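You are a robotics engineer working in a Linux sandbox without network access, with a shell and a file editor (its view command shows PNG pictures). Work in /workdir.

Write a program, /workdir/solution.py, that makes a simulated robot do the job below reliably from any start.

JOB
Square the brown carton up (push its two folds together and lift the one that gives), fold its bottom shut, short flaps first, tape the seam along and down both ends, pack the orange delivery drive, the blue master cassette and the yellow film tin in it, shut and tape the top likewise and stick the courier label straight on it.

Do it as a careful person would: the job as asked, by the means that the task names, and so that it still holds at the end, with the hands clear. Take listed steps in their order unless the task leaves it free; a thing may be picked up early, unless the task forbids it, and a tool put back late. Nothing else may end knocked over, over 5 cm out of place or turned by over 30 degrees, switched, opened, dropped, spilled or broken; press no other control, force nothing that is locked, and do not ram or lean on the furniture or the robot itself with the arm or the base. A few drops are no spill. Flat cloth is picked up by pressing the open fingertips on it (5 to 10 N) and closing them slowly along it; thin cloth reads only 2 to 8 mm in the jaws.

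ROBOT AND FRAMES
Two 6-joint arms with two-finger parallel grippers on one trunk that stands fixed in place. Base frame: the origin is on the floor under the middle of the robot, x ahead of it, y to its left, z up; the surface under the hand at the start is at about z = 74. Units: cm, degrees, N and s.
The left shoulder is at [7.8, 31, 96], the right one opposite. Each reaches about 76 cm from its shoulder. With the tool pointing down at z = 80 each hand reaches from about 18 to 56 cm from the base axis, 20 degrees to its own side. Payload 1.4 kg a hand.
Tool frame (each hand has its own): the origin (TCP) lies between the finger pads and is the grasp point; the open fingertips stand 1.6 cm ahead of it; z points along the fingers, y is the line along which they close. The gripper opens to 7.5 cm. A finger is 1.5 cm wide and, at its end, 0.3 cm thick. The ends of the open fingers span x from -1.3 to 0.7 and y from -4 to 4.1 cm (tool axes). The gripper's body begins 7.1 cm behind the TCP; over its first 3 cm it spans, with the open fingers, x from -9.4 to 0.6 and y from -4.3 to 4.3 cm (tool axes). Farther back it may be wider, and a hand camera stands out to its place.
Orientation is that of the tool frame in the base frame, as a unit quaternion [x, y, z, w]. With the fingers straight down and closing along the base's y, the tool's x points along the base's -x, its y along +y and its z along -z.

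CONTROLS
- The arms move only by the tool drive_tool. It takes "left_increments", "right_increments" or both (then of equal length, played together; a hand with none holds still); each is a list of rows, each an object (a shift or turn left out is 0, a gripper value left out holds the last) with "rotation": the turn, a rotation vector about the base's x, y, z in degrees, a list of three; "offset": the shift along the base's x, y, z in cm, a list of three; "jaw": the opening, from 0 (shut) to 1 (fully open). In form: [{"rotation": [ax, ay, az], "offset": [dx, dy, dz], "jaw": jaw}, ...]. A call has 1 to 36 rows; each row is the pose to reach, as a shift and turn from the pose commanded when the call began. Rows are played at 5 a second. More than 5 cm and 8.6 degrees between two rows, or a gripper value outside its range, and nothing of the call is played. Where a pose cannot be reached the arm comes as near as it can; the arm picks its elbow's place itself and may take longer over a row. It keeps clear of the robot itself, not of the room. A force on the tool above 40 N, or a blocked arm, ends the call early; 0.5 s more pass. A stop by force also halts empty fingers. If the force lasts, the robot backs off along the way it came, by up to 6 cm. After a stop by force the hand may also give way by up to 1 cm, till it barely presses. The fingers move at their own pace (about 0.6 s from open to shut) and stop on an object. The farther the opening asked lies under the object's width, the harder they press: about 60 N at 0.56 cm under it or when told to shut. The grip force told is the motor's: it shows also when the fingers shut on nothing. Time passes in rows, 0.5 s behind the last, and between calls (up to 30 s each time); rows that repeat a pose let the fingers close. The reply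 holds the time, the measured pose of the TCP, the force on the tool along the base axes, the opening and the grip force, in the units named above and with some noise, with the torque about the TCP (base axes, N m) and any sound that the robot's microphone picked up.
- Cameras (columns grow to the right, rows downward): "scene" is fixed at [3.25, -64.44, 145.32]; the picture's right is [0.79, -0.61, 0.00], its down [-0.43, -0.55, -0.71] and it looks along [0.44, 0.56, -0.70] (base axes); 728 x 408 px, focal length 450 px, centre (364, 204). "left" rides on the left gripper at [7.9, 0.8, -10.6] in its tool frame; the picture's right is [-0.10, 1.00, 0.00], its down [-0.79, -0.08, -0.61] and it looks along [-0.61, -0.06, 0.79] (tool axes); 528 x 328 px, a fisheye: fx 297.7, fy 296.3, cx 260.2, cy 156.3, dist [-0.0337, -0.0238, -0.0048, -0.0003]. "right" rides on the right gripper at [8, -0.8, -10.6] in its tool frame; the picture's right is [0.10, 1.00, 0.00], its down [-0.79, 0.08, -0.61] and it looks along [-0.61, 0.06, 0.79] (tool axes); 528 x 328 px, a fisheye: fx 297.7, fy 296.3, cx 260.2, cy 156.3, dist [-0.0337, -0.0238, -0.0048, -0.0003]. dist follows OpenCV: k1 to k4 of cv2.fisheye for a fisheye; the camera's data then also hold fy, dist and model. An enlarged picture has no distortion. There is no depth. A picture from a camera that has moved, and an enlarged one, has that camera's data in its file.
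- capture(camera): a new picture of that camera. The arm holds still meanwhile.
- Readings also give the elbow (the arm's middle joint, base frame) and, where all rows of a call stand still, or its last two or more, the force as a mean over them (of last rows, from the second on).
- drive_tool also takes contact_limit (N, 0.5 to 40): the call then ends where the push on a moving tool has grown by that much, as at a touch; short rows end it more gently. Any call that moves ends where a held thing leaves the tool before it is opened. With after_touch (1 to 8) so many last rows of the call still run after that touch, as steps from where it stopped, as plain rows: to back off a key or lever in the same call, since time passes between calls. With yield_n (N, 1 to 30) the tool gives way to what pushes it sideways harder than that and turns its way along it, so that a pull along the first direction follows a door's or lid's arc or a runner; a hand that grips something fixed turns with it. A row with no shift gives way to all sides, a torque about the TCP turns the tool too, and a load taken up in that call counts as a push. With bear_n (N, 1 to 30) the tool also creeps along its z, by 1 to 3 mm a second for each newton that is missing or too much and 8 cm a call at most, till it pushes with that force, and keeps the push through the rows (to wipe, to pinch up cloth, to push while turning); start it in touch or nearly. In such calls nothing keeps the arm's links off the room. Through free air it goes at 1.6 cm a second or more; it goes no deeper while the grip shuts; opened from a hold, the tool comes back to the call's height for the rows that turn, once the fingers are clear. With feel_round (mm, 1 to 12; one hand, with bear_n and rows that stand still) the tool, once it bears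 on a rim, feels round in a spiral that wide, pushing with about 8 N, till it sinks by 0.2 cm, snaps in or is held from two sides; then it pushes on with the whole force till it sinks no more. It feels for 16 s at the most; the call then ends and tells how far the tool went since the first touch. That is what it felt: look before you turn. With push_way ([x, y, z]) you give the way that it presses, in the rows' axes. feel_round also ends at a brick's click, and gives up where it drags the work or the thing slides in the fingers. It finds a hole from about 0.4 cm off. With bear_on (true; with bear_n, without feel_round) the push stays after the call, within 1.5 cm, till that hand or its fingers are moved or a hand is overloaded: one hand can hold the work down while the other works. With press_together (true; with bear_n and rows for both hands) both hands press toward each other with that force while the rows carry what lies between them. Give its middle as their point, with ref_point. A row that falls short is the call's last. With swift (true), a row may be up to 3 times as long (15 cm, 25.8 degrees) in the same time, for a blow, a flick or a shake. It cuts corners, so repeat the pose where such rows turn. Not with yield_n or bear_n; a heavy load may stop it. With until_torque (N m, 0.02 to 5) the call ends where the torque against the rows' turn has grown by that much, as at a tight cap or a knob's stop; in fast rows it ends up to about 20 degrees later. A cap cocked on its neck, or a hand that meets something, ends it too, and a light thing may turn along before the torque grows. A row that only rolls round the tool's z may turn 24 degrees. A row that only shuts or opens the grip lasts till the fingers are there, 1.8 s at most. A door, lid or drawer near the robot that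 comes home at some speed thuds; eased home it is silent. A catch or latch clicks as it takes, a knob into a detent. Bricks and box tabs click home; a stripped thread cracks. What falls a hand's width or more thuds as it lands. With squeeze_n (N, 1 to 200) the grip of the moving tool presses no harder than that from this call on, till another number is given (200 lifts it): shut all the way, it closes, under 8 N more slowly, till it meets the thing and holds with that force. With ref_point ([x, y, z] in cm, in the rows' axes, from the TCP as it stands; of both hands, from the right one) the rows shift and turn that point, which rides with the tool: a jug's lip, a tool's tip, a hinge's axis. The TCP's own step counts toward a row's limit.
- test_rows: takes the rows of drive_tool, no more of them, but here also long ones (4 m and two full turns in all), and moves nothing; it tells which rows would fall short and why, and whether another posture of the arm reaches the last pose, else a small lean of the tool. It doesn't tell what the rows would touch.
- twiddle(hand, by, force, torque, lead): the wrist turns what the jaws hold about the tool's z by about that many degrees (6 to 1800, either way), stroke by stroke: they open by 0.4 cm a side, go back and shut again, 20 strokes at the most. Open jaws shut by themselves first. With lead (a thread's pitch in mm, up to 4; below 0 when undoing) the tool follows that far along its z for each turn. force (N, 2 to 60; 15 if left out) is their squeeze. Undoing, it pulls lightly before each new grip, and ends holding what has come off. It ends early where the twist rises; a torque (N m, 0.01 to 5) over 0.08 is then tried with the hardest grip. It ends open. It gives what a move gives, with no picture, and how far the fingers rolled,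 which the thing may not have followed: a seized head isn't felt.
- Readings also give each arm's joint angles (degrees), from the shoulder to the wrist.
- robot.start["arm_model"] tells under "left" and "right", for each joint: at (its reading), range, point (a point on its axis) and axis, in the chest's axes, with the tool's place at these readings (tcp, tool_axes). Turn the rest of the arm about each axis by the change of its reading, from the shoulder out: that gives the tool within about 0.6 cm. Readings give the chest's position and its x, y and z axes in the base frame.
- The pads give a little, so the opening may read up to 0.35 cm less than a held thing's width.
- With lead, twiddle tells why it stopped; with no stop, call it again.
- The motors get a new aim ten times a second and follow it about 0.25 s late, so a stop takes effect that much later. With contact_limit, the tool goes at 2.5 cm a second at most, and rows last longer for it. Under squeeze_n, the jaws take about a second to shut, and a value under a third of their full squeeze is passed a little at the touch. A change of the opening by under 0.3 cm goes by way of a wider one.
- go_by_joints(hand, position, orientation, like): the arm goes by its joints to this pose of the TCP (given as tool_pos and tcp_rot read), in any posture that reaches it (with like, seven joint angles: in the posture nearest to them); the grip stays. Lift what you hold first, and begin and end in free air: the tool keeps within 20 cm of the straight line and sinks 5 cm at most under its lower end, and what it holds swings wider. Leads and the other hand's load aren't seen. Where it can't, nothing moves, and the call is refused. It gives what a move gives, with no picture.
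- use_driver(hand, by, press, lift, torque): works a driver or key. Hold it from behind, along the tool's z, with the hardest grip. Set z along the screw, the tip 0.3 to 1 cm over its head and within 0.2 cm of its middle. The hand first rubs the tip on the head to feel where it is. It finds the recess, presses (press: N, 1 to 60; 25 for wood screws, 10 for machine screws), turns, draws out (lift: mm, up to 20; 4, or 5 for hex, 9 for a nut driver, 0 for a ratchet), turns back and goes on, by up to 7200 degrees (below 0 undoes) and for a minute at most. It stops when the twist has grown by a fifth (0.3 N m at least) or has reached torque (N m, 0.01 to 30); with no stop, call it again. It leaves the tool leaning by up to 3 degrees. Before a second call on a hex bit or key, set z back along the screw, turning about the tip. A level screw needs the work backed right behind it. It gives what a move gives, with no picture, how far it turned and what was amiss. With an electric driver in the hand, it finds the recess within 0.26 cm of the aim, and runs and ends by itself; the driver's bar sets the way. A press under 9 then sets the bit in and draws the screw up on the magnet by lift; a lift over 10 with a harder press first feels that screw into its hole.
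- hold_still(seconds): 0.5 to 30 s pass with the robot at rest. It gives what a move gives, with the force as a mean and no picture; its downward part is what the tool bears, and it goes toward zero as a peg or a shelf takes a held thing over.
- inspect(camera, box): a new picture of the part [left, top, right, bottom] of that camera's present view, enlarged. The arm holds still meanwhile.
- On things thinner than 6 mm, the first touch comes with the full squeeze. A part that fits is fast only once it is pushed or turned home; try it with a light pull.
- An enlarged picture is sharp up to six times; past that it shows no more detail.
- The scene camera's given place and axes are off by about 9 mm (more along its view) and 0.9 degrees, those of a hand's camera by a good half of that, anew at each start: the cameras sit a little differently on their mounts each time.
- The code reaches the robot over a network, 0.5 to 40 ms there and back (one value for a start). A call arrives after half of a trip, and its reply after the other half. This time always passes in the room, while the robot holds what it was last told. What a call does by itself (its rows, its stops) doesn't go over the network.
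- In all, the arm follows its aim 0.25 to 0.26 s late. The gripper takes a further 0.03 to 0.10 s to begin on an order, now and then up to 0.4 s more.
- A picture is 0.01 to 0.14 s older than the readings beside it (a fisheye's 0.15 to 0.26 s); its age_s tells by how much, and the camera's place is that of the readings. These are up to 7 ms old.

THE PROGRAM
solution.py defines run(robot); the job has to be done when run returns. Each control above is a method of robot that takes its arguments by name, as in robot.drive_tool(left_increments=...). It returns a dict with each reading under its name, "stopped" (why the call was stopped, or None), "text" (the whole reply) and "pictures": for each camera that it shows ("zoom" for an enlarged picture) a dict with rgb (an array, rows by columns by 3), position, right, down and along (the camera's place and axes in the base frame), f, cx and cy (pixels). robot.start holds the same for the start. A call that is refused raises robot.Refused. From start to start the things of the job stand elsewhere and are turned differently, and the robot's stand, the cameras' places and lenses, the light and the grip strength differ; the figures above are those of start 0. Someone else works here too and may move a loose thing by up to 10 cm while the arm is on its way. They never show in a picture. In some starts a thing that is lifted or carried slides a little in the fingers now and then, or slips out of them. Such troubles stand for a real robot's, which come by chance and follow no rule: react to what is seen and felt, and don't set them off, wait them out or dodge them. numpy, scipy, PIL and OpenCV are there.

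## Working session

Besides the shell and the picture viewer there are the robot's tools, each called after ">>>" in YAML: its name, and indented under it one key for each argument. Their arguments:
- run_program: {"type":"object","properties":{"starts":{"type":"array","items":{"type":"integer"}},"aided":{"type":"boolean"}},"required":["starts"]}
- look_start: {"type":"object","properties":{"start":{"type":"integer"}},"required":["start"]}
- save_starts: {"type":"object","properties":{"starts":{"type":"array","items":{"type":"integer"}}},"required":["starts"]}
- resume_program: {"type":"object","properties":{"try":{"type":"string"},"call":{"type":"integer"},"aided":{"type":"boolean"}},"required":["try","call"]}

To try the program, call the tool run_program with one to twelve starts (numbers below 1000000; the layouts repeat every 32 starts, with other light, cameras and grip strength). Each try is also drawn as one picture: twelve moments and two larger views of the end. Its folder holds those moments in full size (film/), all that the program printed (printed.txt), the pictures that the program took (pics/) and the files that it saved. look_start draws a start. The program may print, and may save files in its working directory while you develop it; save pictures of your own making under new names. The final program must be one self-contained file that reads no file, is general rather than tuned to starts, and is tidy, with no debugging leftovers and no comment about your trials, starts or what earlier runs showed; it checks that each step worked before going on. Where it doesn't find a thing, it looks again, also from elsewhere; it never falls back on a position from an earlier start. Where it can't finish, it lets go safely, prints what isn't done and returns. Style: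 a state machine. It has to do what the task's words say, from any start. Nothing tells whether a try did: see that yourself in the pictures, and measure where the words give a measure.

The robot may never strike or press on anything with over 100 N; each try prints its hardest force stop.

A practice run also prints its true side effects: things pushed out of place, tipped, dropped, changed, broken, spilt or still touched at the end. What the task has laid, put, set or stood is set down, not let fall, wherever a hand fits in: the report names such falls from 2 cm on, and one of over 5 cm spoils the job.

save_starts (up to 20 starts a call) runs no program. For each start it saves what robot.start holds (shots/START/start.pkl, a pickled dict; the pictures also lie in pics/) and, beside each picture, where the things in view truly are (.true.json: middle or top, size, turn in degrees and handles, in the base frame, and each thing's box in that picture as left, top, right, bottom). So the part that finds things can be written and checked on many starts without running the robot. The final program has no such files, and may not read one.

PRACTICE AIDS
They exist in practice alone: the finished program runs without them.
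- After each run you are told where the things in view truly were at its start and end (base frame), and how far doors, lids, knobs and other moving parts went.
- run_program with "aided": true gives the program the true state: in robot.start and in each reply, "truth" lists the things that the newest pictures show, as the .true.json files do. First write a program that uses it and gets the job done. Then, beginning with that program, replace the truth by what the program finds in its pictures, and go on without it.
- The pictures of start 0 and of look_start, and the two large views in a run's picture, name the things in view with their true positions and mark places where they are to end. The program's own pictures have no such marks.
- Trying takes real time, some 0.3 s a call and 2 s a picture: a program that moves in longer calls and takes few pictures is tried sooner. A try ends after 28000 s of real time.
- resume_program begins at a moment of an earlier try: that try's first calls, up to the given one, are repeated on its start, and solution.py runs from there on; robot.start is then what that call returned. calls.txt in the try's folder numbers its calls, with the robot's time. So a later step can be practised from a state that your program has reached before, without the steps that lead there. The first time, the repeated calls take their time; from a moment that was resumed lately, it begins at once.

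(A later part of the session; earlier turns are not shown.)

```bash
cd /workdir && sed -n 294,380p src/f_job.py && cat src/a_core.py
```

```text
        near, clasp = self.clasping(frame, carton.values[3])
        self.pilot.go(near[0], dict.fromkeys(HANDS, 0))
        arms.move(*clasp, speed=4)
        begin = Pose((arms.tip("left") + arms.tip("right")) / 2, frame.R)
        first = begin.inv() @ arms.tip("left")
        last = np.linalg.norm(first) * unit(vec(-2.2, 10, 0))
        end = level(*self.tape_place.p[:2], 0, 21.2)

        def holding(left, pitch, tilt=65, push=3.5, press=0.0):
            return {hand: finger(hand, side * left, pitch, tilt, -side * push * unit(left) - press * Z) for hand, side in SIDE.items()}

        high = end.shifted(vec(-3.5, 0, 1.8))
        lift = [within(begin.toward(high, share), holding(np.linalg.norm(first) * unit(first + (last - first) * share ** 2),
                                                          30 - 15 * share))[0] for share in (0, 0.3, 0.6, 0.85, 1)]
        arms.move(*lift, speed=6, dwell=3)
        crease = [within(end.shifted(offset), holding(last, 15))[0] for offset in (-1.5 * X, -2 * Z)]
        for angle in (20, 40, 60, 80):
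            c, s, _ = spoke(angle)
            crease += within(end.shifted((3.5 * c + 0.5 * s - 5.5) * Z), holding(last - 3.5 * s * Y, 15, 65 - 0.4 * angle, 5 * c, 4 * s))
        arms.move(*crease, speed=4)
        arms.move(*within(end, holding(last + 5 * Y, 15, 30, 0)), speed=6)
        carton.lying, carton.upper, carton.values = False, (25, 0), vec(*end.p[:2], 97, 100)
        self.eyes.locate(carton)
        return self.short_flaps

    # ---- flaps

    def facing(self, yaw, height=0.0):
        """The standing carton's frame, by whichever end heads nearer to `yaw`."""
        x, y, own = self.carton.values[:3]
        return level(x, y, yaw + wrap(own - yaw, 180), height)

    def short_flaps(self):
        """Bend the short flaps far in, one while the other keeps the carton square, so that they spring back level."""
        carton, arms = self.carton, self.arms
        frame = self.facing(90, carton.waist + carton.SHORT_HINGE) @ Pose(R=turn(Z, -90))
        rest = carton.upper[0]

        def plan(hand, pitch):
            def on(angle, push=0.0, gap=0.0):
                c, s, _ = spoke(angle)
                normal = vec(0, c, s)
                at = vec(-1.5, 10.17 - 5.6 * s, 5.6 * c) + (0.4 + gap) * normal
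                return {hand: mirrored(at, pitch, np.interp(angle, (25, 90, 155), (40, 18, 7)), -push * normal)[hand]}

            fold = [on(angle, min(0.25 * (angle - rest), 5.5)) for angle in np.linspace(rest, 120, 8)]
            bend, wait = [on(138, 5.5), on(156, 6), on(156, 6), on(138, 4), on(120, 2.5)], [on(120, 4)] * 5
            return within(frame, on(rest, 0, 3), *fold, *(bend + wait if hand == "left" else wait + bend), on(95), on(75), on(75, 0, 9))

        steps = self.pilot.pair(plan, self.pilot.solids(carton), pitch=(18, 24, 30, 36))
        self.pilot.go(steps[0], dict.fromkeys(HANDS, 0))
        for phase in (steps[1:11], steps[11:16], steps[16:]):
            arms.move(*phase, speed=6)
        carton.upper, carton.values[3] = (88, 0), 90
        self.eyes.locate(carton)
        return self.long_flaps

    def swing(self, place, tolerance=(2.0, 6.0)):
        """Pinch a long flap and slide the standing carton round to a place."""
        carton, arms = self.carton, self.arms
        for _ in range(4):
            begin = self.facing(heading(place.R[:, 0]))
            if (begin.gap(place) < tolerance).all():
                return
            least = wrap(heading(place.R[:, 0]) - heading(begin.R[:, 0]))

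            def plan(hand, side, back, lean, pitch, angle):
                hold = Pose((0, side * 6.67, carton.lid + 4.4), turn(Z, back) @ turn(Y, -lean) @ DOWN)
                way = [Pose(begin.toward(place, share).p, turn(Z, share * angle) @ begin.R) @ hold for share in np.linspace(0, 1, 7)]
                first, last = (Pose(pose.p + 5 * Z, turn(spoke(self.pilot.outward(hand, pose.p) - 90), pitch) @ pose.R)
                               for pose in (way[0], way[-1]))
                return [{hand: pose} for pose in (first, *way, last)]

            steps = self.pilot.steps(plan, self.pilot.solids(carton), hand=("right", "left"), side=(1, -1), back=(0, 180),
                                     lean=(0, 15, -15, 30, -30), pitch=(10, 25), angle=(least, least - math.copysign(180, least)))
            (hand,) = steps[0]
            self.pilot.park(OTHER[hand])
            self.pilot.go(steps[0], {hand: 4.5})
            arms.move(steps[1], speed=6)
            arms.move(jaws={hand: 0})
            arms.move(*steps[2:-1], spin=30, speed=10)
            arms.move(jaws={hand: 3.5})
            arms.move(steps[-1], speed=8)
            carton.values[:3] = *place.p[:2], heading(place.R[:, 0])
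            self.eyes.locate(carton)
        raise Trouble("the carton did not slide to its place")

import collections
import itertools
import math

import cv2
import numpy as np
from scipy.spatial import ConvexHull
from scipy.spatial.transform import Rotation

# ---------------------------------------------------------------- geometry

X, Y, Z = np.eye(3)
NOTHING = np.zeros(3)
DOWN = np.diag([-1.0, 1.0, -1.0])
TIP = np.array([-0.3, 0.0, 1.6])  # the end of the shut fingers, in the tool frame
SIDE = {"left": 1, "right": -1}
HANDS = tuple(SIDE)
OTHER = {"left": "right", "right": "left"}
TABLE = 74.0
OPENING = 7.5


class Trouble(Exception):
    """A step did not do what it was meant to do."""


def vec(*values):
    return np.array(values, float)


def unit(v):
    return np.asarray(v, float) / np.linalg.norm(v)


def spoke(degrees):
    """The level unit vector with that heading: cosine, sine, 0."""
    return vec(math.cos(math.radians(degrees)), math.sin(math.radians(degrees)), 0)


def heading(v):
    return math.degrees(math.atan2(v[1], v[0]))


def wrap(degrees, period=360.0):
    return (degrees + period / 2) % period - period / 2


def from_rotvec(degrees):
    return cv2.Rodrigues(np.radians(np.asarray(degrees, float)))[0]


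def to_rotvec(matrix):
    return Rotation.from_matrix(matrix).as_rotvec(degrees=True)


def turn(axis, degrees):
    return from_rotvec(axis * degrees)


class Pose:
    """A rigid frame: origin p and axes R (as columns). As a tool's pose it may carry a force that a tool point exerts."""

    def __init__(self, p=NOTHING, R=np.eye(3), force=NOTHING, point=NOTHING):
        self.p, self.R, self.force, self.point = np.array(p, float), np.array(R, float), np.array(force, float), point

    def __matmul__(self, other):
        if isinstance(other, Pose):
            return Pose(self.p + self.R @ other.p, self.R @ other.R, self.R @ other.force, other.point)
        return np.asarray(other, float) @ self.R.T + self.p

    def inv(self):
        return Pose(-self.R.T @ self.p, self.R.T)

    def shifted(self, offset):
        return Pose(self.p + offset, self.R)

    def toward(self, other, share):
        spin = from_rotvec(share * to_rotvec(other.R @ self.R.T))
        return Pose(self.p + share * (other.p - self.p), spin @ self.R, self.force + share * (other.force - self.force),
                    other.point if other.force.any() else self.point)

    def gap(self, other):
        """Distance and angle to another pose."""
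        return vec(np.linalg.norm(other.p - self.p), np.linalg.norm(to_rotvec(other.R @ self.R.T)))


def placing(point, at, axes, force=NOTHING):
    """The pose with these axes whose own `point` lies at `at` and exerts `force` there."""
    return Pose(np.asarray(at, float) - axes @ point, axes, force, point)


def level(x, y, yaw, height=0.0):
    """A frame on the table, or that high over it."""
    return Pose((x, y, TABLE + height), turn(Z, yaw))


def finger(hand, at, pitch=0.0, tilt=0.0, force=NOTHING, yaw=0.0, roll=0.0):
    """The pose with the fingertips at `at`: pitched to point ahead, and tilted out to the hand's own side."""
    axes = turn(Z, yaw) @ turn(Y, -pitch) @ turn(X, -SIDE[hand] * tilt) @ turn(Z, -SIDE[hand] * roll) @ DOWN
    return placing(TIP, at, axes, force)


# ---------------------------------------------------------------- arms

class ArmModel:
    """Kinematics of one arm in the base frame."""

    USED = [0, 1, 3, 4, 5, 6]
    STIFFNESS = np.radians([8000.0, 8000.0, 8000.0, 1000.0, 1000.0, 1000.0])  # N cm per degree
    SHOULDER, UPPER, FORE, CUFF, WRIST = (2.0, 0.0, 4.09), 26.4, (24.5, 6.0), 7.4, (-4.39, 0.0, -16.62)

    def __init__(self, model, chest):
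        self.at = np.array(model["at"], float)[self.USED]
        self.low, self.high = np.array(model["range"], float)[self.USED].T
        self.high[3] -= 6.0  # the wrist meets the forearm before its stop
        self.points = chest @ np.array(model["point"], float)[self.USED]
        self.axes = np.array([chest.R @ unit(model["axis"][k]) for k in self.USED])
        axes = Rotation.from_matrix(np.array(model["tool_axes"]).T).as_matrix()
        self.tool = chest @ Pose(model["tcp"], axes)
        self.bias = np.zeros(6)  # true joint angles less their readings
        self.seat = Pose()  # takes the arm from where it is said to stand to where it does

    def chain(self, joints):
        """Tool pose, and each joint's point and axis."""
        R, p = self.seat.R, self.seat.p
        points, axes = np.empty((6, 3)), np.empty((6, 3))
        for k, angle in enumerate(np.radians(joints - self.at)):
            points[k], axes[k] = R @ self.points[k] + p, R @ self.axes[k]
            R = R @ cv2.Rodrigues(self.axes[k] * angle)[0]
            p = points[k] - R @ self.points[k]
        return Pose(p, R) @ self.tool, points, axes

    def posture(self, goal):
        """Joint angles for a pose in closed form, whatever the joints' ranges."""
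        goal = self.seat.inv() @ goal
        wrist, base = goal @ self.WRIST, self.points[0]
        swing = heading(wrist - base)
        plane = turn(Z, swing)
        x, _, z = (plane.T @ goal.R).T
        pitch = heading((z[0], -z[2]))
        level = turn(Y, pitch) @ -Z
        roll = heading((level @ x, np.cross(level, x) @ z))
        out, _, up = plane.T @ (wrist - base) - self.SHOULDER - self.CUFF * turn(Y, pitch) @ X
        upper, fore = self.UPPER, math.hypot(*self.FORE)
        bend = math.acos(np.clip((out ** 2 + up ** 2 - upper ** 2 - fore ** 2) / (2 * upper * fore), -1, 0.995))
        lift = heading((up, out)) - heading((upper + fore * math.cos(bend), fore * math.sin(bend)))
        elbow = math.degrees(bend) + heading(self.FORE)
        side, lean = np.sign(self.axes[0, 2]), math.degrees(math.asin(np.clip(z[1], -1, 1)))
        return vec(side * swing, lift, elbow, pitch - lift - elbow + 90, 90 - side * lean, side * roll)

    def solve(self, goal, margin=3.0):
        """Joint angles for a pose, place before turn, and the degrees (1 mm as one) that they miss it by."""
        low, high = self.low + self.bias + margin, self.high + self.bias - margin
        joints = np.clip(self.posture(goal), low, high)
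        for _ in range(30):
            pose, points, axes = self.chain(joints)
            spin = cv2.Rodrigues(goal.R @ pose.R.T)[0].ravel()
            error = np.concatenate([goal.p - pose.p, 3.0 * spin])
            J = np.vstack([np.cross(axes, pose.p - points).T, 3.0 * axes.T])
            push = J.T @ error
            for _ in range(2):
                step = np.degrees(np.linalg.solve(J.T @ J + (0.05 + error @ error) * np.eye(6), push))
                held = ((joints <= low) & (step < 0)) | ((joints >= high) & (step > 0))
                if not held.any():
                    break
                J[:, held], push[held] = 0.0, 0.0
            if np.abs(step).max() < 0.02:
                break
            joints = np.clip(joints + step * min(1.0, 25.0 / np.abs(step).max()), low, high)
        return joints, 10 * np.linalg.norm(error[:3]) + math.degrees(np.linalg.norm(spin))

    def room(self, joints):
        """Degrees left to the nearest joint limit."""
        return min((joints - self.bias - self.low).min(), (self.high + self.bias - joints).min())

    def give(self, joints, point):
        """How far each joint gives way, in degrees for each newton on a tool point."""
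        pose, points, axes = self.chain(joints)
        return np.cross(axes, pose @ point - points) / self.STIFFNESS[:, None]


class Arms:
    """Both arms. A step, {hand: Pose}, tells where the tools are to be; the orders allow for the soft joints."""

    def __init__(self, robot):
        self.robot, self.reading = robot, robot.start
        chest = Pose(robot.start["chest position"], np.array(robot.start["chest axes"]).T)
        self.model = {hand: ArmModel(robot.start["arm_model"][hand], chest) for hand in HANDS}
        self.load = {hand: (0.0, NOTHING) for hand in HANDS}  # weight carried, and where in the tool
        self.aim, self.sent, self.heard = {}, {}, []
        for hand in HANDS:
            self.take_as_read(hand)

    def take_as_read(self, hand):
        self.aim[hand], self.sent[hand] = self.pose(hand), self.read_pose(hand)

    def read_pose(self, hand):
        return Pose(self.reading[hand + "_tool_pos"], Rotation.from_quat(self.reading[hand + "_tcp_rot"]).as_matrix())

    def rest(self):
        self.reading = self.robot.hold_still(seconds=0.5)

    def joints(self, hand):
        return np.array(self.reading[hand + "_joint angles"], float)[ArmModel.USED] + self.model[hand].bias

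    def pose(self, hand):
        return self.model[hand].chain(self.joints(hand))[0]

    def tip(self, hand):
        return self.pose(hand) @ TIP

    def width(self, hand):
        return self.reading[hand + "_width"]

    def strained(self, hand, joints, pose):
        """The joint angles to order so that the arm rests at `joints` with its load and the pose's force."""
        model, (weight, centre) = self.model[hand], self.load[hand]
        pushes = ((pose.force, pose.point), (weight * Z, centre))
        return joints + sum(model.give(joints, point) @ force for force, point in pushes if force.any())

    def order(self, hand, pose):
        model = self.model[hand]
        joints = self.strained(hand, model.solve(pose, 4.0)[0], pose)
        if model.room(joints) < 3.0:
            joints = model.solve(model.chain(joints)[0])[0]
        return model.seat.inv() @ model.chain(joints - model.bias)[0]

    def push(self, hand, point=TIP):
        """The force that a tool point exerts, from how far the joints have given way."""
        model, joints = self.model[hand], self.joints(hand)
        ordered = model.solve(model.seat @ self.sent[hand], -10.0)[0] + model.bias
        return np.linalg.lstsq(model.give(joints, point), ordered - self.strained(hand, joints, Pose()), rcond=None)[0]

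    def move(self, *steps, speed=15.0, spin=38.0, jaws=None, dwell=0, **options):
        """Go straight through the steps at cm/s and degrees/s; `jaws` gives openings in cm."""
        jaws = jaws or {}
        path = [{hand: self.aim[hand] for hand in HANDS if any(hand in step for step in (jaws, *steps))}]
        clock = [0.0]
        for step in steps or [{}]:
            pairs = [(path[-1][hand], pose) for hand, pose in step.items()]
            times = [max(*a.gap(b) / (speed, spin), np.linalg.norm(a.force - b.force) / (3 * speed)) for a, b in pairs]
            clock.append(clock[-1] + max(times + [1e-3]))
            path.append({**path[-1], **step})
        rows = [{hand: self.sent[hand] for hand in path[0]}]
        for moment in np.linspace(0, clock[-1], math.ceil(5 * clock[-1]) + 1)[1:]:
            leg, share = divmod(np.interp(moment, clock, np.arange(len(clock))) - 1e-9, 1)
            before, after, last = path[int(leg)], path[int(leg) + 1], rows[-1]
            row = {hand: self.order(hand, before[hand].toward(after[hand], share)) for hand in last}
            parts = int(np.max([last[hand].gap(row[hand]) / (4.9, 8.4) for hand in last])) + 1
            rows += [{hand: last[hand].toward(row[hand], (k + 1) / parts) for hand in last} for k in range(parts)]
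        rows = rows[1:] + rows[-1:] * dwell
        for chunk in np.array_split(rows, math.ceil(len(rows) / 36)):
            self.play(chunk, jaws, options)
        self.aim.update(path[-1])

    def play(self, rows, jaws, options):
        call = {}
        for hand in rows[0]:
            begin = self.sent[hand]
            jaw = {"jaw": float(jaws[hand] / OPENING)} if hand in jaws else {}
            call[hand + "_increments"] = [{"offset": (row[hand].p - begin.p).tolist(),
                                           "rotation": to_rotvec(row[hand].R @ begin.R.T).tolist(), **jaw} for row in rows]
        self.reading = self.robot.drive_tool(**call, **options)
        self.heard.append(str(self.reading.get("heard", "")))
        self.sent.update(rows[-1])
        if self.reading["stopped"] or "out of reach" in self.reading["text"]:
            for hand in rows[0]:
                self.take_as_read(hand)
            raise Trouble(self.reading["stopped"] or "a pose was out of reach")
```

```bash
cd /workdir && cat src/b_things.py
```

```text
# ---------------------------------------------------------------- things

CORNERS = np.array(list(itertools.product((-1.0, 1.0), repeat=3)))


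def block(centre, *halves):
    """Corners of a block, from its centre and three half edges."""
    return centre + CORNERS @ np.array(halves, float)


def slab(xs, ys, zs):
    return np.array(list(itertools.product(xs, ys, zs)), float)


def drum(x, y, radius, zs):
    return np.array([vec(x, y, z) + radius * spoke(angle) for z in zs for angle in range(0, 360, 15)])


class Thing:
    """A thing on the table, made of convex parts. Its values are x, y, yaw and whatever else shapes it.

    `patches` tells which parts show which colour; a later patch covers an earlier one.
    """

    YAWS = range(0, 180, 6)

    def __init__(self, name, parts, patches):
        self.name, self.own_parts, self.patches, self.values = name, parts, patches, None

    @property
    def frame(self):
        return level(*self.values[:3])

    def parts(self, values=None):
        frame = level(*(self.values if values is None else values)[:3])
        return [frame @ part for part in self.own_parts]

    def variants(self):
        """What the values after x, y and yaw may be."""
        return [self.values[3:]]

    def bounds(self, values=None):
        """The middle and the radius of a ball round the thing."""
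        corners = np.vstack(self.parts(values))
        middle = (corners.min(0) + corners.max(0)) / 2
        return middle, np.linalg.norm(corners - middle, axis=1).max()


class Item(Thing):
    """A thing to pack. It lies in the carton `place` cm from the middle and `layer` cm over the floor."""

    def __init__(self, name, colour, size, sticker, place, layer=0.0):
        self.length, self.width, self.height = size
        self.colour, self.place, self.layer, self.round = colour, place, layer, self.length == self.width
        self.radius = self.width / 2 if self.round else math.hypot(self.length, self.width) / 2
        body = drum(0, 0, self.radius, (0, self.height)) if self.round else block(self.height / 2 * Z, *np.diag(size) / 2)
        super().__init__(name, [body, block(self.height * Z, *np.diag([*sticker, 0.05]) / 2)], {colour: [0], "pale": [1]})


class Gun(Thing):
    """The tape gun, lying on its side: the origin is under the middle of the roll and the handle points along -x."""

    YAWS = range(-180, 180, 6)
    ROLLER, GRIP, MIDDLE, WEIGHT = vec(10.7, -5.85, 2.9), vec(-9.7, -2.55, 2.9), vec(-1.9, -0.85, 2.9), 4.7
    SLIDING_HOLD = Pose(GRIP, turn(Y, -30) @ DOWN)
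    TAPING_HOLD = Pose(GRIP, turn(Y, -30) @ turn(Z, 180) @ DOWN)

    def __init__(self):
        roll, hub, roller = drum(0, 0, 5.15, (0.5, 5.3)), drum(0, 0, 3.65, (5.3, 5.5)), drum(*self.ROLLER[:2], 1.25, (0.4, 5.4))
        handle = slab((-18.75, -6.7), (-3.55, -1.55), (1.3, 4.5))
        super().__init__("tape gun", [roll, hub, handle, roller], {"orange": [0], "red": [2, 1]})


class Feeder(Thing):
    """The label feeder: the origin is under the middle of the label, which juts out along -x."""

    YAWS = range(-66, 67, 6)

    def __init__(self):
        body, label = slab((-1.9, 9.2), (-5.7, 5.7), (0, 7.3)), slab((-5, 3.6), (-2.8, 2.8), (7.4, 7.5))
        super().__init__("label feeder", [body, label, slab((-5, 0), (-2.8, 2.8), (0, 7.4))], {"dark": [0], "pale": [1]})


class Carton(Thing):
    """The carton. Its values are x, y, the heading of the long walls and the angle between neighbouring walls.

    `lying`, it rests on a long wall, whose middle x and y give. Standing, it rests on open flaps or (`floored`) on
    its shut bottom. `upper` holds the angles of the upper short and long flaps, from 0 (open) to 90 (shut).
    """

    LENGTH, WIDTH, CARD, FLAP, SHORT_HINGE, LONG_HINGE = 20.0, 13.0, 0.35, 6.65, 4.45, 4.8
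    FLAT, SLANTED = 2.0, 48.0  # the angle between the walls as it comes, and as it springs back to once opened

    def __init__(self):
        super().__init__("carton", [], {"card": range(9)})
        self.lying, self.floored, self.upper = True, False, (0, 0)

    @property
    def waist(self):
        """Height of the standing walls' middle over the table."""
        return self.LONG_HINGE + (0.3 if self.floored else self.FLAP)

    @property
    def lid(self):
        """Height of the shut long flaps over the table."""
        return self.waist + self.LONG_HINGE + self.CARD / 2

    def variants(self):
        return [[self.FLAT], [self.SLANTED]] if self.lying else super().variants()

    def parts(self, values=None):
        x, y, yaw, corner = self.values if values is None else values
        across = spoke(180 - corner)
        short, long = across * self.WIDTH / 2, X * self.LENGTH / 2
        frame = (level(x, y, yaw, self.CARD) @ Pose(R=turn(X, 90)) @ Pose(short) if self.lying
                 else level(x, y, yaw, self.waist))
        walls = ((long, short, np.cross(across, Z), self.SHORT_HINGE), (short, long, Y, self.LONG_HINGE))
        skin = self.CARD * max(across[1], 0.3)
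        plates = [block(NOTHING, long + skin * X, short + skin * across, Z * self.LONG_HINGE)]
        for ((middle, half, normal, hinge), upper), side in itertools.product(zip(walls, self.upper), (1, -1)):
            out = side * normal
            centre = side * middle + out * self.CARD / 2
            for end, angle in ((Z, upper), (-Z, 90 * self.floored)):
                c, s, _ = spoke(angle)
                leaf = (c * end - s * out) * self.FLAP / 2
                plates.append(block(centre + end * hinge + leaf, half - 0.3 * unit(half), leaf,
                                    (c * out + s * end) * self.CARD / 2))
        return list(frame @ np.array(plates))


class Solids:
    """Convex parts to keep away from."""

    def __init__(self, parts):
        planes = [np.unique(ConvexHull(part).equations.round(3), axis=0) for part in parts] or [[(0, 0, 0, 99.0)]]
        self.firsts = np.cumsum([0] + [len(some) for some in planes[:-1]])
        self.planes = np.vstack(planes)

    def distance(self, points):
        return np.maximum.reduceat(points @ self.planes[:, :3].T + self.planes[:, 3], self.firsts, axis=-1).min(-1)
```

```bash
cd /workdir && sed -n 276,296p src/f_job.py && cat src/z_dev.py && ls runs | tail -8 && ls runs/054_start5 runs/054_start5/my && cat tools/logs.sh
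```

```text
        """Steps that push the lying, slanted carton square by its short bottom flaps and clasp it there."""
        def step(angle, gap=0.0, push=0.0, tilt=-3):
            c, s, _ = spoke(angle)
            up, out = vec(0, -c, s), vec(0, s, c)
            left = vec(-7.4, 10, 0.35) + 5.0 * up + (0.55 + gap) * out
            edge = vec(-7.8, -10, 0.35) + 12.7 * up - 0.35 * out
            right = edge - (0, gap + (1.1 if tilt < 20 else 0.2), 2.6)
            along = unit(left - (edge if tilt < 20 else right))
            return {"left": finger("left", left, 30, 35 + 0.62 * (angle - 48), -push * along),
                    "right": finger("right", right, 30, tilt, push * along)}

        return [within(frame, step(corner, 3.5)),
                within(frame, step(corner), *(step(angle, 0, 3.5) for angle in np.linspace(corner, 98, 5)), step(96, 0, 3.5, 65))]

    def stand_up(self):
        """Lift the carton by its short bottom flaps, so that it swings bottom up, and crease them to hold it square."""
        carton, arms = self.carton, self.arms
        frame = carton.frame @ Pose(R=turn(Z, -90))
        near, clasp = self.clasping(frame, carton.values[3])
        self.pilot.go(near[0], dict.fromkeys(HANDS, 0))
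        arms.move(*clasp, speed=4)

# ---------------- development only ----------------
import pickle, os, time, glob
np.set_printoptions(precision=2, suppress=True, linewidth=200)
_LOG = None
def log(*a):
    global _LOG
    if _LOG is None: _LOG = open('log.txt', 'a')
    print(*a, file=_LOG, flush=True)

class Spy:
    """Wraps robot: numbers calls, keeps truth, saves everything."""
    def __init__(self, robot, resume=None):
        self._r = robot; self.Refused = robot.Refused; self.start = dict(robot.start); self.n = 0
        self.T = {}; self.rec = []; self.saved = None
        if resume:
            d = glob.glob('/workdir/runs/%03d_start%s' % (resume[0], resume[2]))[0]; self.n = resume[1]
            self.rec = [r for r in pickle.load(open(d + '/rec.pkl', 'rb')) if r['n'] <= self.n]
            if 'arm_model' not in self.start: self.start['arm_model'] = self.rec[0]['reply']['arm_model']
            for r in self.rec:
                self._truth(r['reply'])
            for r in self.rec[::-1]:
                if 'left_tool_pos' in r['reply']:
                    for k, v in r['reply'].items(): self.start.setdefault(k, v)
                    break
            self.saved = next((r['state'] for r in self.rec[::-1] if 'state' in r), None); self.exact = 'state' in self.rec[-1]
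        else:
            self.rec.append(dict(n=0, name='start', args={}, reply=self._strip(self.start)))
        self._truth(self.start)
    def _strip(self, r):
        r = dict(r); r['pictures'] = {c: {k: v for k, v in p.items() if k != 'rgb'} for c, p in r.get('pictures', {}).items()}
        return r
    def _truth(self, r):
        self.fresh = set()
        for t in r.get('truth', []) or []:
            n = t['name'].replace('brown carton ', '').replace('brown ', ''); self.T[n] = t; self.fresh.add(n)
    def __getattr__(self, name):
        f = getattr(self._r, name)
        def call(**k):
            try: r = f(**k)
            except self.Refused as e:
                self.n += 1; log('REFUSED', name, e); raise
            self.n += 1; self._truth(r)
            self.rec.append(dict(n=self.n, name=name, args=k, reply=self._strip(r)))
            for c, p in r.get('pictures', {}).items():
                os.makedirs('my', exist_ok=True); cv2.imwrite('my/%03d_%s.png' % (self.n, k.get('camera', c)), p['rgb'][:, :, ::-1])
            if r.get('stopped'): log('  #%d stopped: %s' % (self.n, r['stopped']))
            for line in r['text'].split('\n'):
                if not line.startswith(('t:', 'left_', 'right_', 'chest', 'taken', 'stops so far')) and 'joints allow' not in line and 'times; it' not in line and line != r.get('stopped'): log('  #%d' % self.n, line[:200])
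            return r
        return call
    def save(self):
        pickle.dump(self.rec, open('rec.pkl', 'wb'))
    def carton(self):
        T = self.T
        def a(n): return ('%d' % T[n]['now'] + ('' if n in self.fresh else '?')) if n in T else '-'
        if 'left wall' not in T: return ''
        try: B, th = true_box(T, self.fresh)
        except Exception: return 'box?'
        return ('box %s y%.0f r%.0f p%.0f th%.0f bot %s top %s' % (','.join('%.1f' % x for x in B.p), heading(B.R[:, 0]) - 90, math.degrees(math.asin(B.R[2, 0])), math.degrees(math.atan2(B.R[2, 1], B.R[2, 2])), th,
            '/'.join(a(w + ' bottom flap') for w in ('left', 'right', 'front', 'back')), '/'.join(a(w + ' top flap') for w in ('left', 'right', 'front', 'back')))).replace('/-', '/0', 2 * ('right top flap' not in T)).replace('/0?', '/0').replace(' 0?', ' 0').replace(' bot 0/0/0/0', '').replace(' top 0/0/0/0', '')

def proj(p,P):
    d=P-p['position']; z=d@p['along']; return p['cx']+p['f']*(d@p['right'])/z, p['cy']+p['f']*(d@p['down'])/z
def snap(s,c,cm=22):
    sc=s.rec[0]['reply']['pictures']['scene']; c=np.array(c,float)
    w=min(203,cm*sc['f']/((c-sc['position'])@sc['along']))
    u,v=proj(sc,c); u=min(max(u,w*1.78),728-w*1.78); v=min(max(v,w),408-w)
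    return s.inspect(camera='scene',box=[int(u-w*1.78),int(v-w),int(u+w*1.78),int(v+w)])

def true_box(T, names=None):
    """Carton frame from truth: x to left wall, y front->back, z to top; origin at centre. Returns pose, shear angle."""
    names = names if names is not None else T
    th = next((T[w]['now'] if w != 'back wall' else 180 - T[w]['now'] for w in ('left wall', 'right wall', 'back wall') if w in names), T['left wall']['now'])
    d = vec(-math.cos(math.radians(th)), math.sin(math.radians(th)), 0); n = vec(d[1], -d[0], 0)
    mid = {'front': -6.5 * d - .175 * Y, 'back': 6.5 * d + .175 * Y, 'left': 10 * X + .175 * n, 'right': -10 * X - .175 * n}
    a, b = [], []
    for k, m in mid.items():
        w = 'carton' if k == 'front' else k + ' wall'
        if w in names: a.append(m); b.append(T[w]['centre'])
        for e, sg in (('top', 1), ('bottom', -1)):
            f = '%s %s flap' % (k, e)
            if f in names: a.append(m + sg * (4.8 if k in ('front', 'back') else 4.45) * Z); b.append(T[f]['pivot'])
    a, b = np.array(a), np.array(b)
    R = Rotation.align_vectors(b - b.mean(0), a - a.mean(0))[0].as_matrix()
    return Pose(b.mean(0) - R @ a.mean(0), R), th


def f1(v, n=1): return ','.join('%.*f' % (n, x) for x in v)
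TRUE_NAME = {'delivery drive': 'orange delivery drive', 'film tin': 'yellow film tin', 'master cassette': 'blue master cassette', 'tape gun': 'red tape gun'}
def true_values(T, fresh, thing, lying=None):
    if thing.name == 'carton':
        try: B, th = true_box(T, fresh); assert len([n for n in fresh if 'flap' in n or 'wall' in n]) > 3
        except Exception: B, th = true_box(T)
        if thing.lying if lying is None else lying: return vec(*(B @ (-6.5 * spoke(180 - th)))[:2], heading(B.R[:, 0]), th)
        return vec(*B.p[:2], heading(B.R[:, 0]), th if B.R[2, 2] > 0 else 180 - th)
    if thing.name == 'label feeder':
        t = T.setdefault('label0', T['courier label']); return vec(*t['centre'][:2], t['yaw'] + 90)
    t = T[TRUE_NAME[thing.name]]; p = np.array(t['centre'], float)
    if thing.name == 'tape gun': p = p + turn(Z, t['yaw']) @ vec(3.4, .85, 0)
    return vec(*p[:2], t.get('yaw', 0))

def status(job, tag=''):
    A = job.arms; s = A.robot; t = '#%d t%.0f %s ' % (s.n, A.reading['t'], tag)
    try: B, th = true_box(s.T, s.fresh)
    except Exception: B = Pose()
    if abs(B.R[2, 2]) > 0.97: B = Pose(B.p + 4.98 * Z, turn(Z, wrap(heading(B.R[:, 0]) - 30, 180) + 30))
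    for h in HANDS:
        gun = A.load[h][0] > 3; pt = Gun.TAPING_HOLD.inv() @ Gun.ROLLER if gun else TIP; p = B.inv() @ (A.pose(h) @ pt)
        if np.linalg.norm(p) < 25: t += '%s[%s] F%s w%.1f| ' % (h[0].upper(), f1(p), f1(B.R.T @ A.push(h, pt), 1 if gun else 0), A.width(h))
        if gun and 'red tape gun' in s.fresh:
            g = s.T['red tape gun']; c = np.array(g['centre']); E = A.pose(h) @ Gun.TAPING_HOLD.inv()
            R = Rotation.align_vectors([unit(c - g['handles'][0])], [E.R @ unit(vec(9.35, 1.75, 0))])[0].as_matrix() @ E.R
            t += 'true %s a%.0f| ' % (f1(B.inv() @ (c + R @ vec(14.1, -5, 0))), heading((-R[2, 0], R[:, 0] @ B.R[:, 0])))
    log(t, s.carton())

def snapshot(job, state):
    A = job.arms; s, r, mv = A.robot, A.reading, A.__dict__.pop('move', None); A.robot = A.reading = None
    def enc(o):
        if isinstance(o, Pose): return ('Pose', o.__dict__)
        if isinstance(o, Thing): return ('Thing', o.name)
        if isinstance(o, dict): return {k: enc(v) for k, v in o.items()}
        if isinstance(o, list): return [enc(v) for v in o]
        return o
    plain = lambda o: {k: enc(v) for k, v in o.__dict__.items() if not isinstance(v, (Arms, Pilot, Eyes)) and k not in ('robot', 'reading', 'model') and not callable(v)}
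    d = dict(state=state, job=plain(job), arms=plain(A), pilot=plain(job.pilot), eyes=plain(job.eyes), bias={h: A.model[h].bias for h in HANDS},
             things={t.name: {k: v for k, v in t.__dict__.items() if k in ('values', 'lying', 'floored', 'upper', 'base')} for t in all_things(job)})
    s.rec[-1]['state'] = pickle.dumps(d); A.robot, A.reading = s, r
    if mv: A.move = mv
def all_things(job): return [v for v in job.__dict__.values() if isinstance(v, Thing)] + job.items
def restore(job, saved):
    d = pickle.loads(saved); names = {t.name: t for t in all_things(job)}
    def dec(o):
        if isinstance(o, tuple) and len(o) == 2 and isinstance(o[0], str): return Pose(**o[1]) if o[0] == 'Pose' else names[o[1]]
        if isinstance(o, dict): return {k: dec(v) for k, v in o.items()}
        if isinstance(o, list): return [dec(v) for v in o]
        return o
    for k, o in (('job', job), ('arms', job.arms), ('pilot', job.pilot), ('eyes', job.eyes)): o.__dict__.update(dec(d[k]))
    for h in HANDS: job.arms.model[h].bias = d['bias'][h]
    for n, v in d['things'].items(): names[n].__dict__.update(v)
    if not job.arms.robot.exact: [job.arms.take_as_read(h) for h in HANDS]
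    return d['state']

def trace_moves(job, states):
    A = job.arms; inner = A.move
    def move(*a, **k):
        import sys; f = sys._getframe(1).f_code.co_name
        for part in ([[x] for x in a] if f + '+' in states and a else [a]):
            try: inner(*part, **k)
            finally:
                if f in states or f + '+' in states: status(job, f[:5])
    A.move = move

def drive(job, state, until=None):
    """Plain loop over the states, without retries."""
    while state:
        t0 = time.process_time(); name = state.__name__; state = state()
        status(job, '== %s cpu%.0f' % (name, time.process_time() - t0)); snapshot(job, state and state.__name__)
        if not REPLICA: job.arms.robot.save()
        if until and until(job, name): break

_choose = Pilot.choose
def _logged_choose(self, plan, *a, **k):
    import sys; choice, room = _choose(self, plan, *a, **k)
    if room < float(OPT.get('room', 0)): log('  ROOM %.1f' % room, plan.__qualname__.replace('.<locals>', '')[4:], {n: v if isinstance(v, str) else np.round(v).tolist() for n, v in choice.items()})
    return choice, room
Pilot.choose = _logged_choose
OPT = {}
052_start10
052_start11
052_start2
052_start8
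053_start11
053_start2
053_start5
054_start5
runs/054_start5:
calls.txt
film
film.png
log.txt
my
pics
printed.txt
rec.pkl
solution.py

runs/054_start5/my:
138_left.png
139_right.png
141_scene.png
148_left.png
149_right.png
151_scene.png
179_left.png
180_right.png
182_scene.png
189_left.png
190_right.png
192_scene.png
220_left.png
221_right.png
223_scene.png
230_left.png
231_right.png
233_scene.png
#!/bin/bash
# logs.sh [run] [grep -v pattern]: logs of all starts of a run
cd /workdir; r=${1:-$(ls runs | tail -1 | cut -c1-3)}; date +%H:%M
for d in runs/${r}_*; do echo "--- $d"; grep -v -E "${2:-^$}" $d/log.txt | cut -c1-190; done
```

```bash
cd /workdir && cat runs/054_start5/log.txt | cut -c1-220; python3 - <<'E'
import pickle
r=pickle.load(open('/workdir/runs/054_start5/rec.pkl','rb'))
for x in r:
    if 103<x['n']<132:
        T={t['name']:t for t in x['reply'].get('truth',[])}
        print(x['n'],[ (k.split()[-2][0],T[k].get('now')) for k in T if 'wall' in k], x['reply'].get('left_force'), x['reply'].get('right_force'))
E
```

```text
(30, 50, 20) span 32.0 F11/10 a28 th2 e-0.2 F23/21 a28 th2 e-0.1 F29/27 a28 th2 e0.0
(30, 50, 0) span 32.0 F11/11 a28 th2 e-0.0 F23/22 a28 th2 e0.0 F26/5 a-0 th111 e5.6
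(30, 50, -15) span 31.9 F11/2 a0 th81 e6.0
(30, 50, 40) span 31.8 F11/1 a15 th56 e3.1
(30, 15, 20) span 31.8 F11/3 a16 th66 e2.3
(8, 30, 20) span 31.9 F11/4 a-0 th54 e0.1
(50, 50, 20) span 31.8 F11/1 a33 th68 e2.9
104 [('r', 2.0), ('l', 2.0), ('b', 178.0)] [-0.1, -0.2, 0.3] [-1.2, -0.4, 0.7]
105 [('r', 2.0), ('l', 2.0), ('b', 178.0)] [0.7, 0.5, 4.5] [-1.8, 0.3, 4.0]
106 [('r', 2.0), ('l', 2.0), ('b', 178.0)] [-1.8, 3.6, 2.3] [0.4, -5.0, -0.3]
107 [('r', 2.0), ('l', 2.0), ('b', 178.0)] [0.9, 4.5, 6.4] [4.5, -7.5, -2.2]
108 [('l', 2.0), ('r', 2.0), ('b', 178.0)] [-0.9, 2.9, 4.0] [-1.3, -6.6, 2.7]
109 [('l', 2.0), ('r', 2.0), ('b', 178.0)] [-1.4, 4.4, 4.6] [-2.3, -9.7, 3.5]
110 [('l', 2.0), ('r', 2.0), ('b', 178.0)] [0.2, 5.4, 7.4] [0.2, -12.1, 6.6]
111 [('l', 2.0), ('r', 2.0), ('b', 178.0)] [2.5, 7.7, 4.6] [-3.4, -15.1, 6.9]
112 [('l', 2.0), ('r', 2.0), ('b', 178.0)] [1.3, 11.9, 10.2] [-2.8, -17.8, 7.7]
113 [('l', 2.0), ('r', 2.0), ('b', 178.0)] [0.4, 11.9, 7.4] [1.9, -19.5, 10.6]
114 [('l', 2.0), ('r', 2.0), ('b', 178.0)] [-0.1, 14.4, 12.4] [-1.2, -21.0, 11.0]
115 [('l', 2.0), ('r', 2.0), ('b', 178.0)] [1.4, 14.3, 11.7] [0.6, -23.2, 12.4]
116 [('l', 2.0), ('r', 2.0), ('b', 178.0)] [3.5, -0.6, -2.6] [3.5, 0.3, 0.6]
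117 [('l', 2.0), ('r', 2.0), ('b', 178.0)] [-0.6, -0.8, -1.8] [-1.6, -0.6, -2.3]
118 [('l', 2.0), ('r', 2.0), ('b', 178.0)] [-1.2, 0.0, 0.3] [-1.3, 0.2, -0.9]
119 [('r', 2.0), ('l', 2.0), ('b', 178.0)] [0.3, 0.2, -1.0] [2.7, 0.1, -0.6]
120 [('r', 2.0), ('l', 2.0), ('b', 178.0)] [0.0, 1.8, 5.1] [-4.5, 0.9, 0.8]
121 [('r', 2.0), ('l', 2.0), ('b', 178.0)] [0.4, 3.2, 2.1] [3.8, -2.8, -0.4]
122 [('r', 2.0), ('l', 2.0), ('b', 178.0)] [0.3, 4.2, 3.2] [-1.6, -7.0, 0.0]
123 [('r', 2.0), ('l', 2.0), ('b', 178.0)] [-2.0, 5.1, 5.7] [-3.8, -9.6, 2.3]
124 [('r', 2.0), ('l', 2.0), ('b', 178.0)] [-0.8, 4.1, 5.3] [2.8, -5.4, 6.2]
125 [('r', 2.0), ('l', 2.0), ('b', 178.0)] [0.0, 6.6, 5.9] [-2.9, -14.0, 5.7]
126 [('r', 2.0), ('l', 2.0), ('b', 178.0)] [1.1, 8.6, 7.7] [-5.2, -17.7, 6.5]
127 [('r', 2.0), ('l', 2.0), ('b', 178.0)] [-0.3, 8.8, 8.3] [-5.5, -19.8, 7.9]
128 [('r', 2.1), ('l', 2.1), ('b', 177.9)] [-0.3, 10.3, 7.9] [-3.8, -21.4, 10.0]
129 [('l', 111.1), ('r', 111.1), ('b', 68.9)] [1.0, 11.3, 9.1] [1.8, -0.7, 1.7]
130 [('l', 77.4), ('r', 77.4), ('b', 102.6)] [2.4, -0.1, -2.0] [1.1, 0.3, 0.1]
131 [('l', 53.5), ('b', 126.5), ('r', 53.5)] [4.3, 1.2, -2.0] [-3.8, -2.7, -1.4]
```

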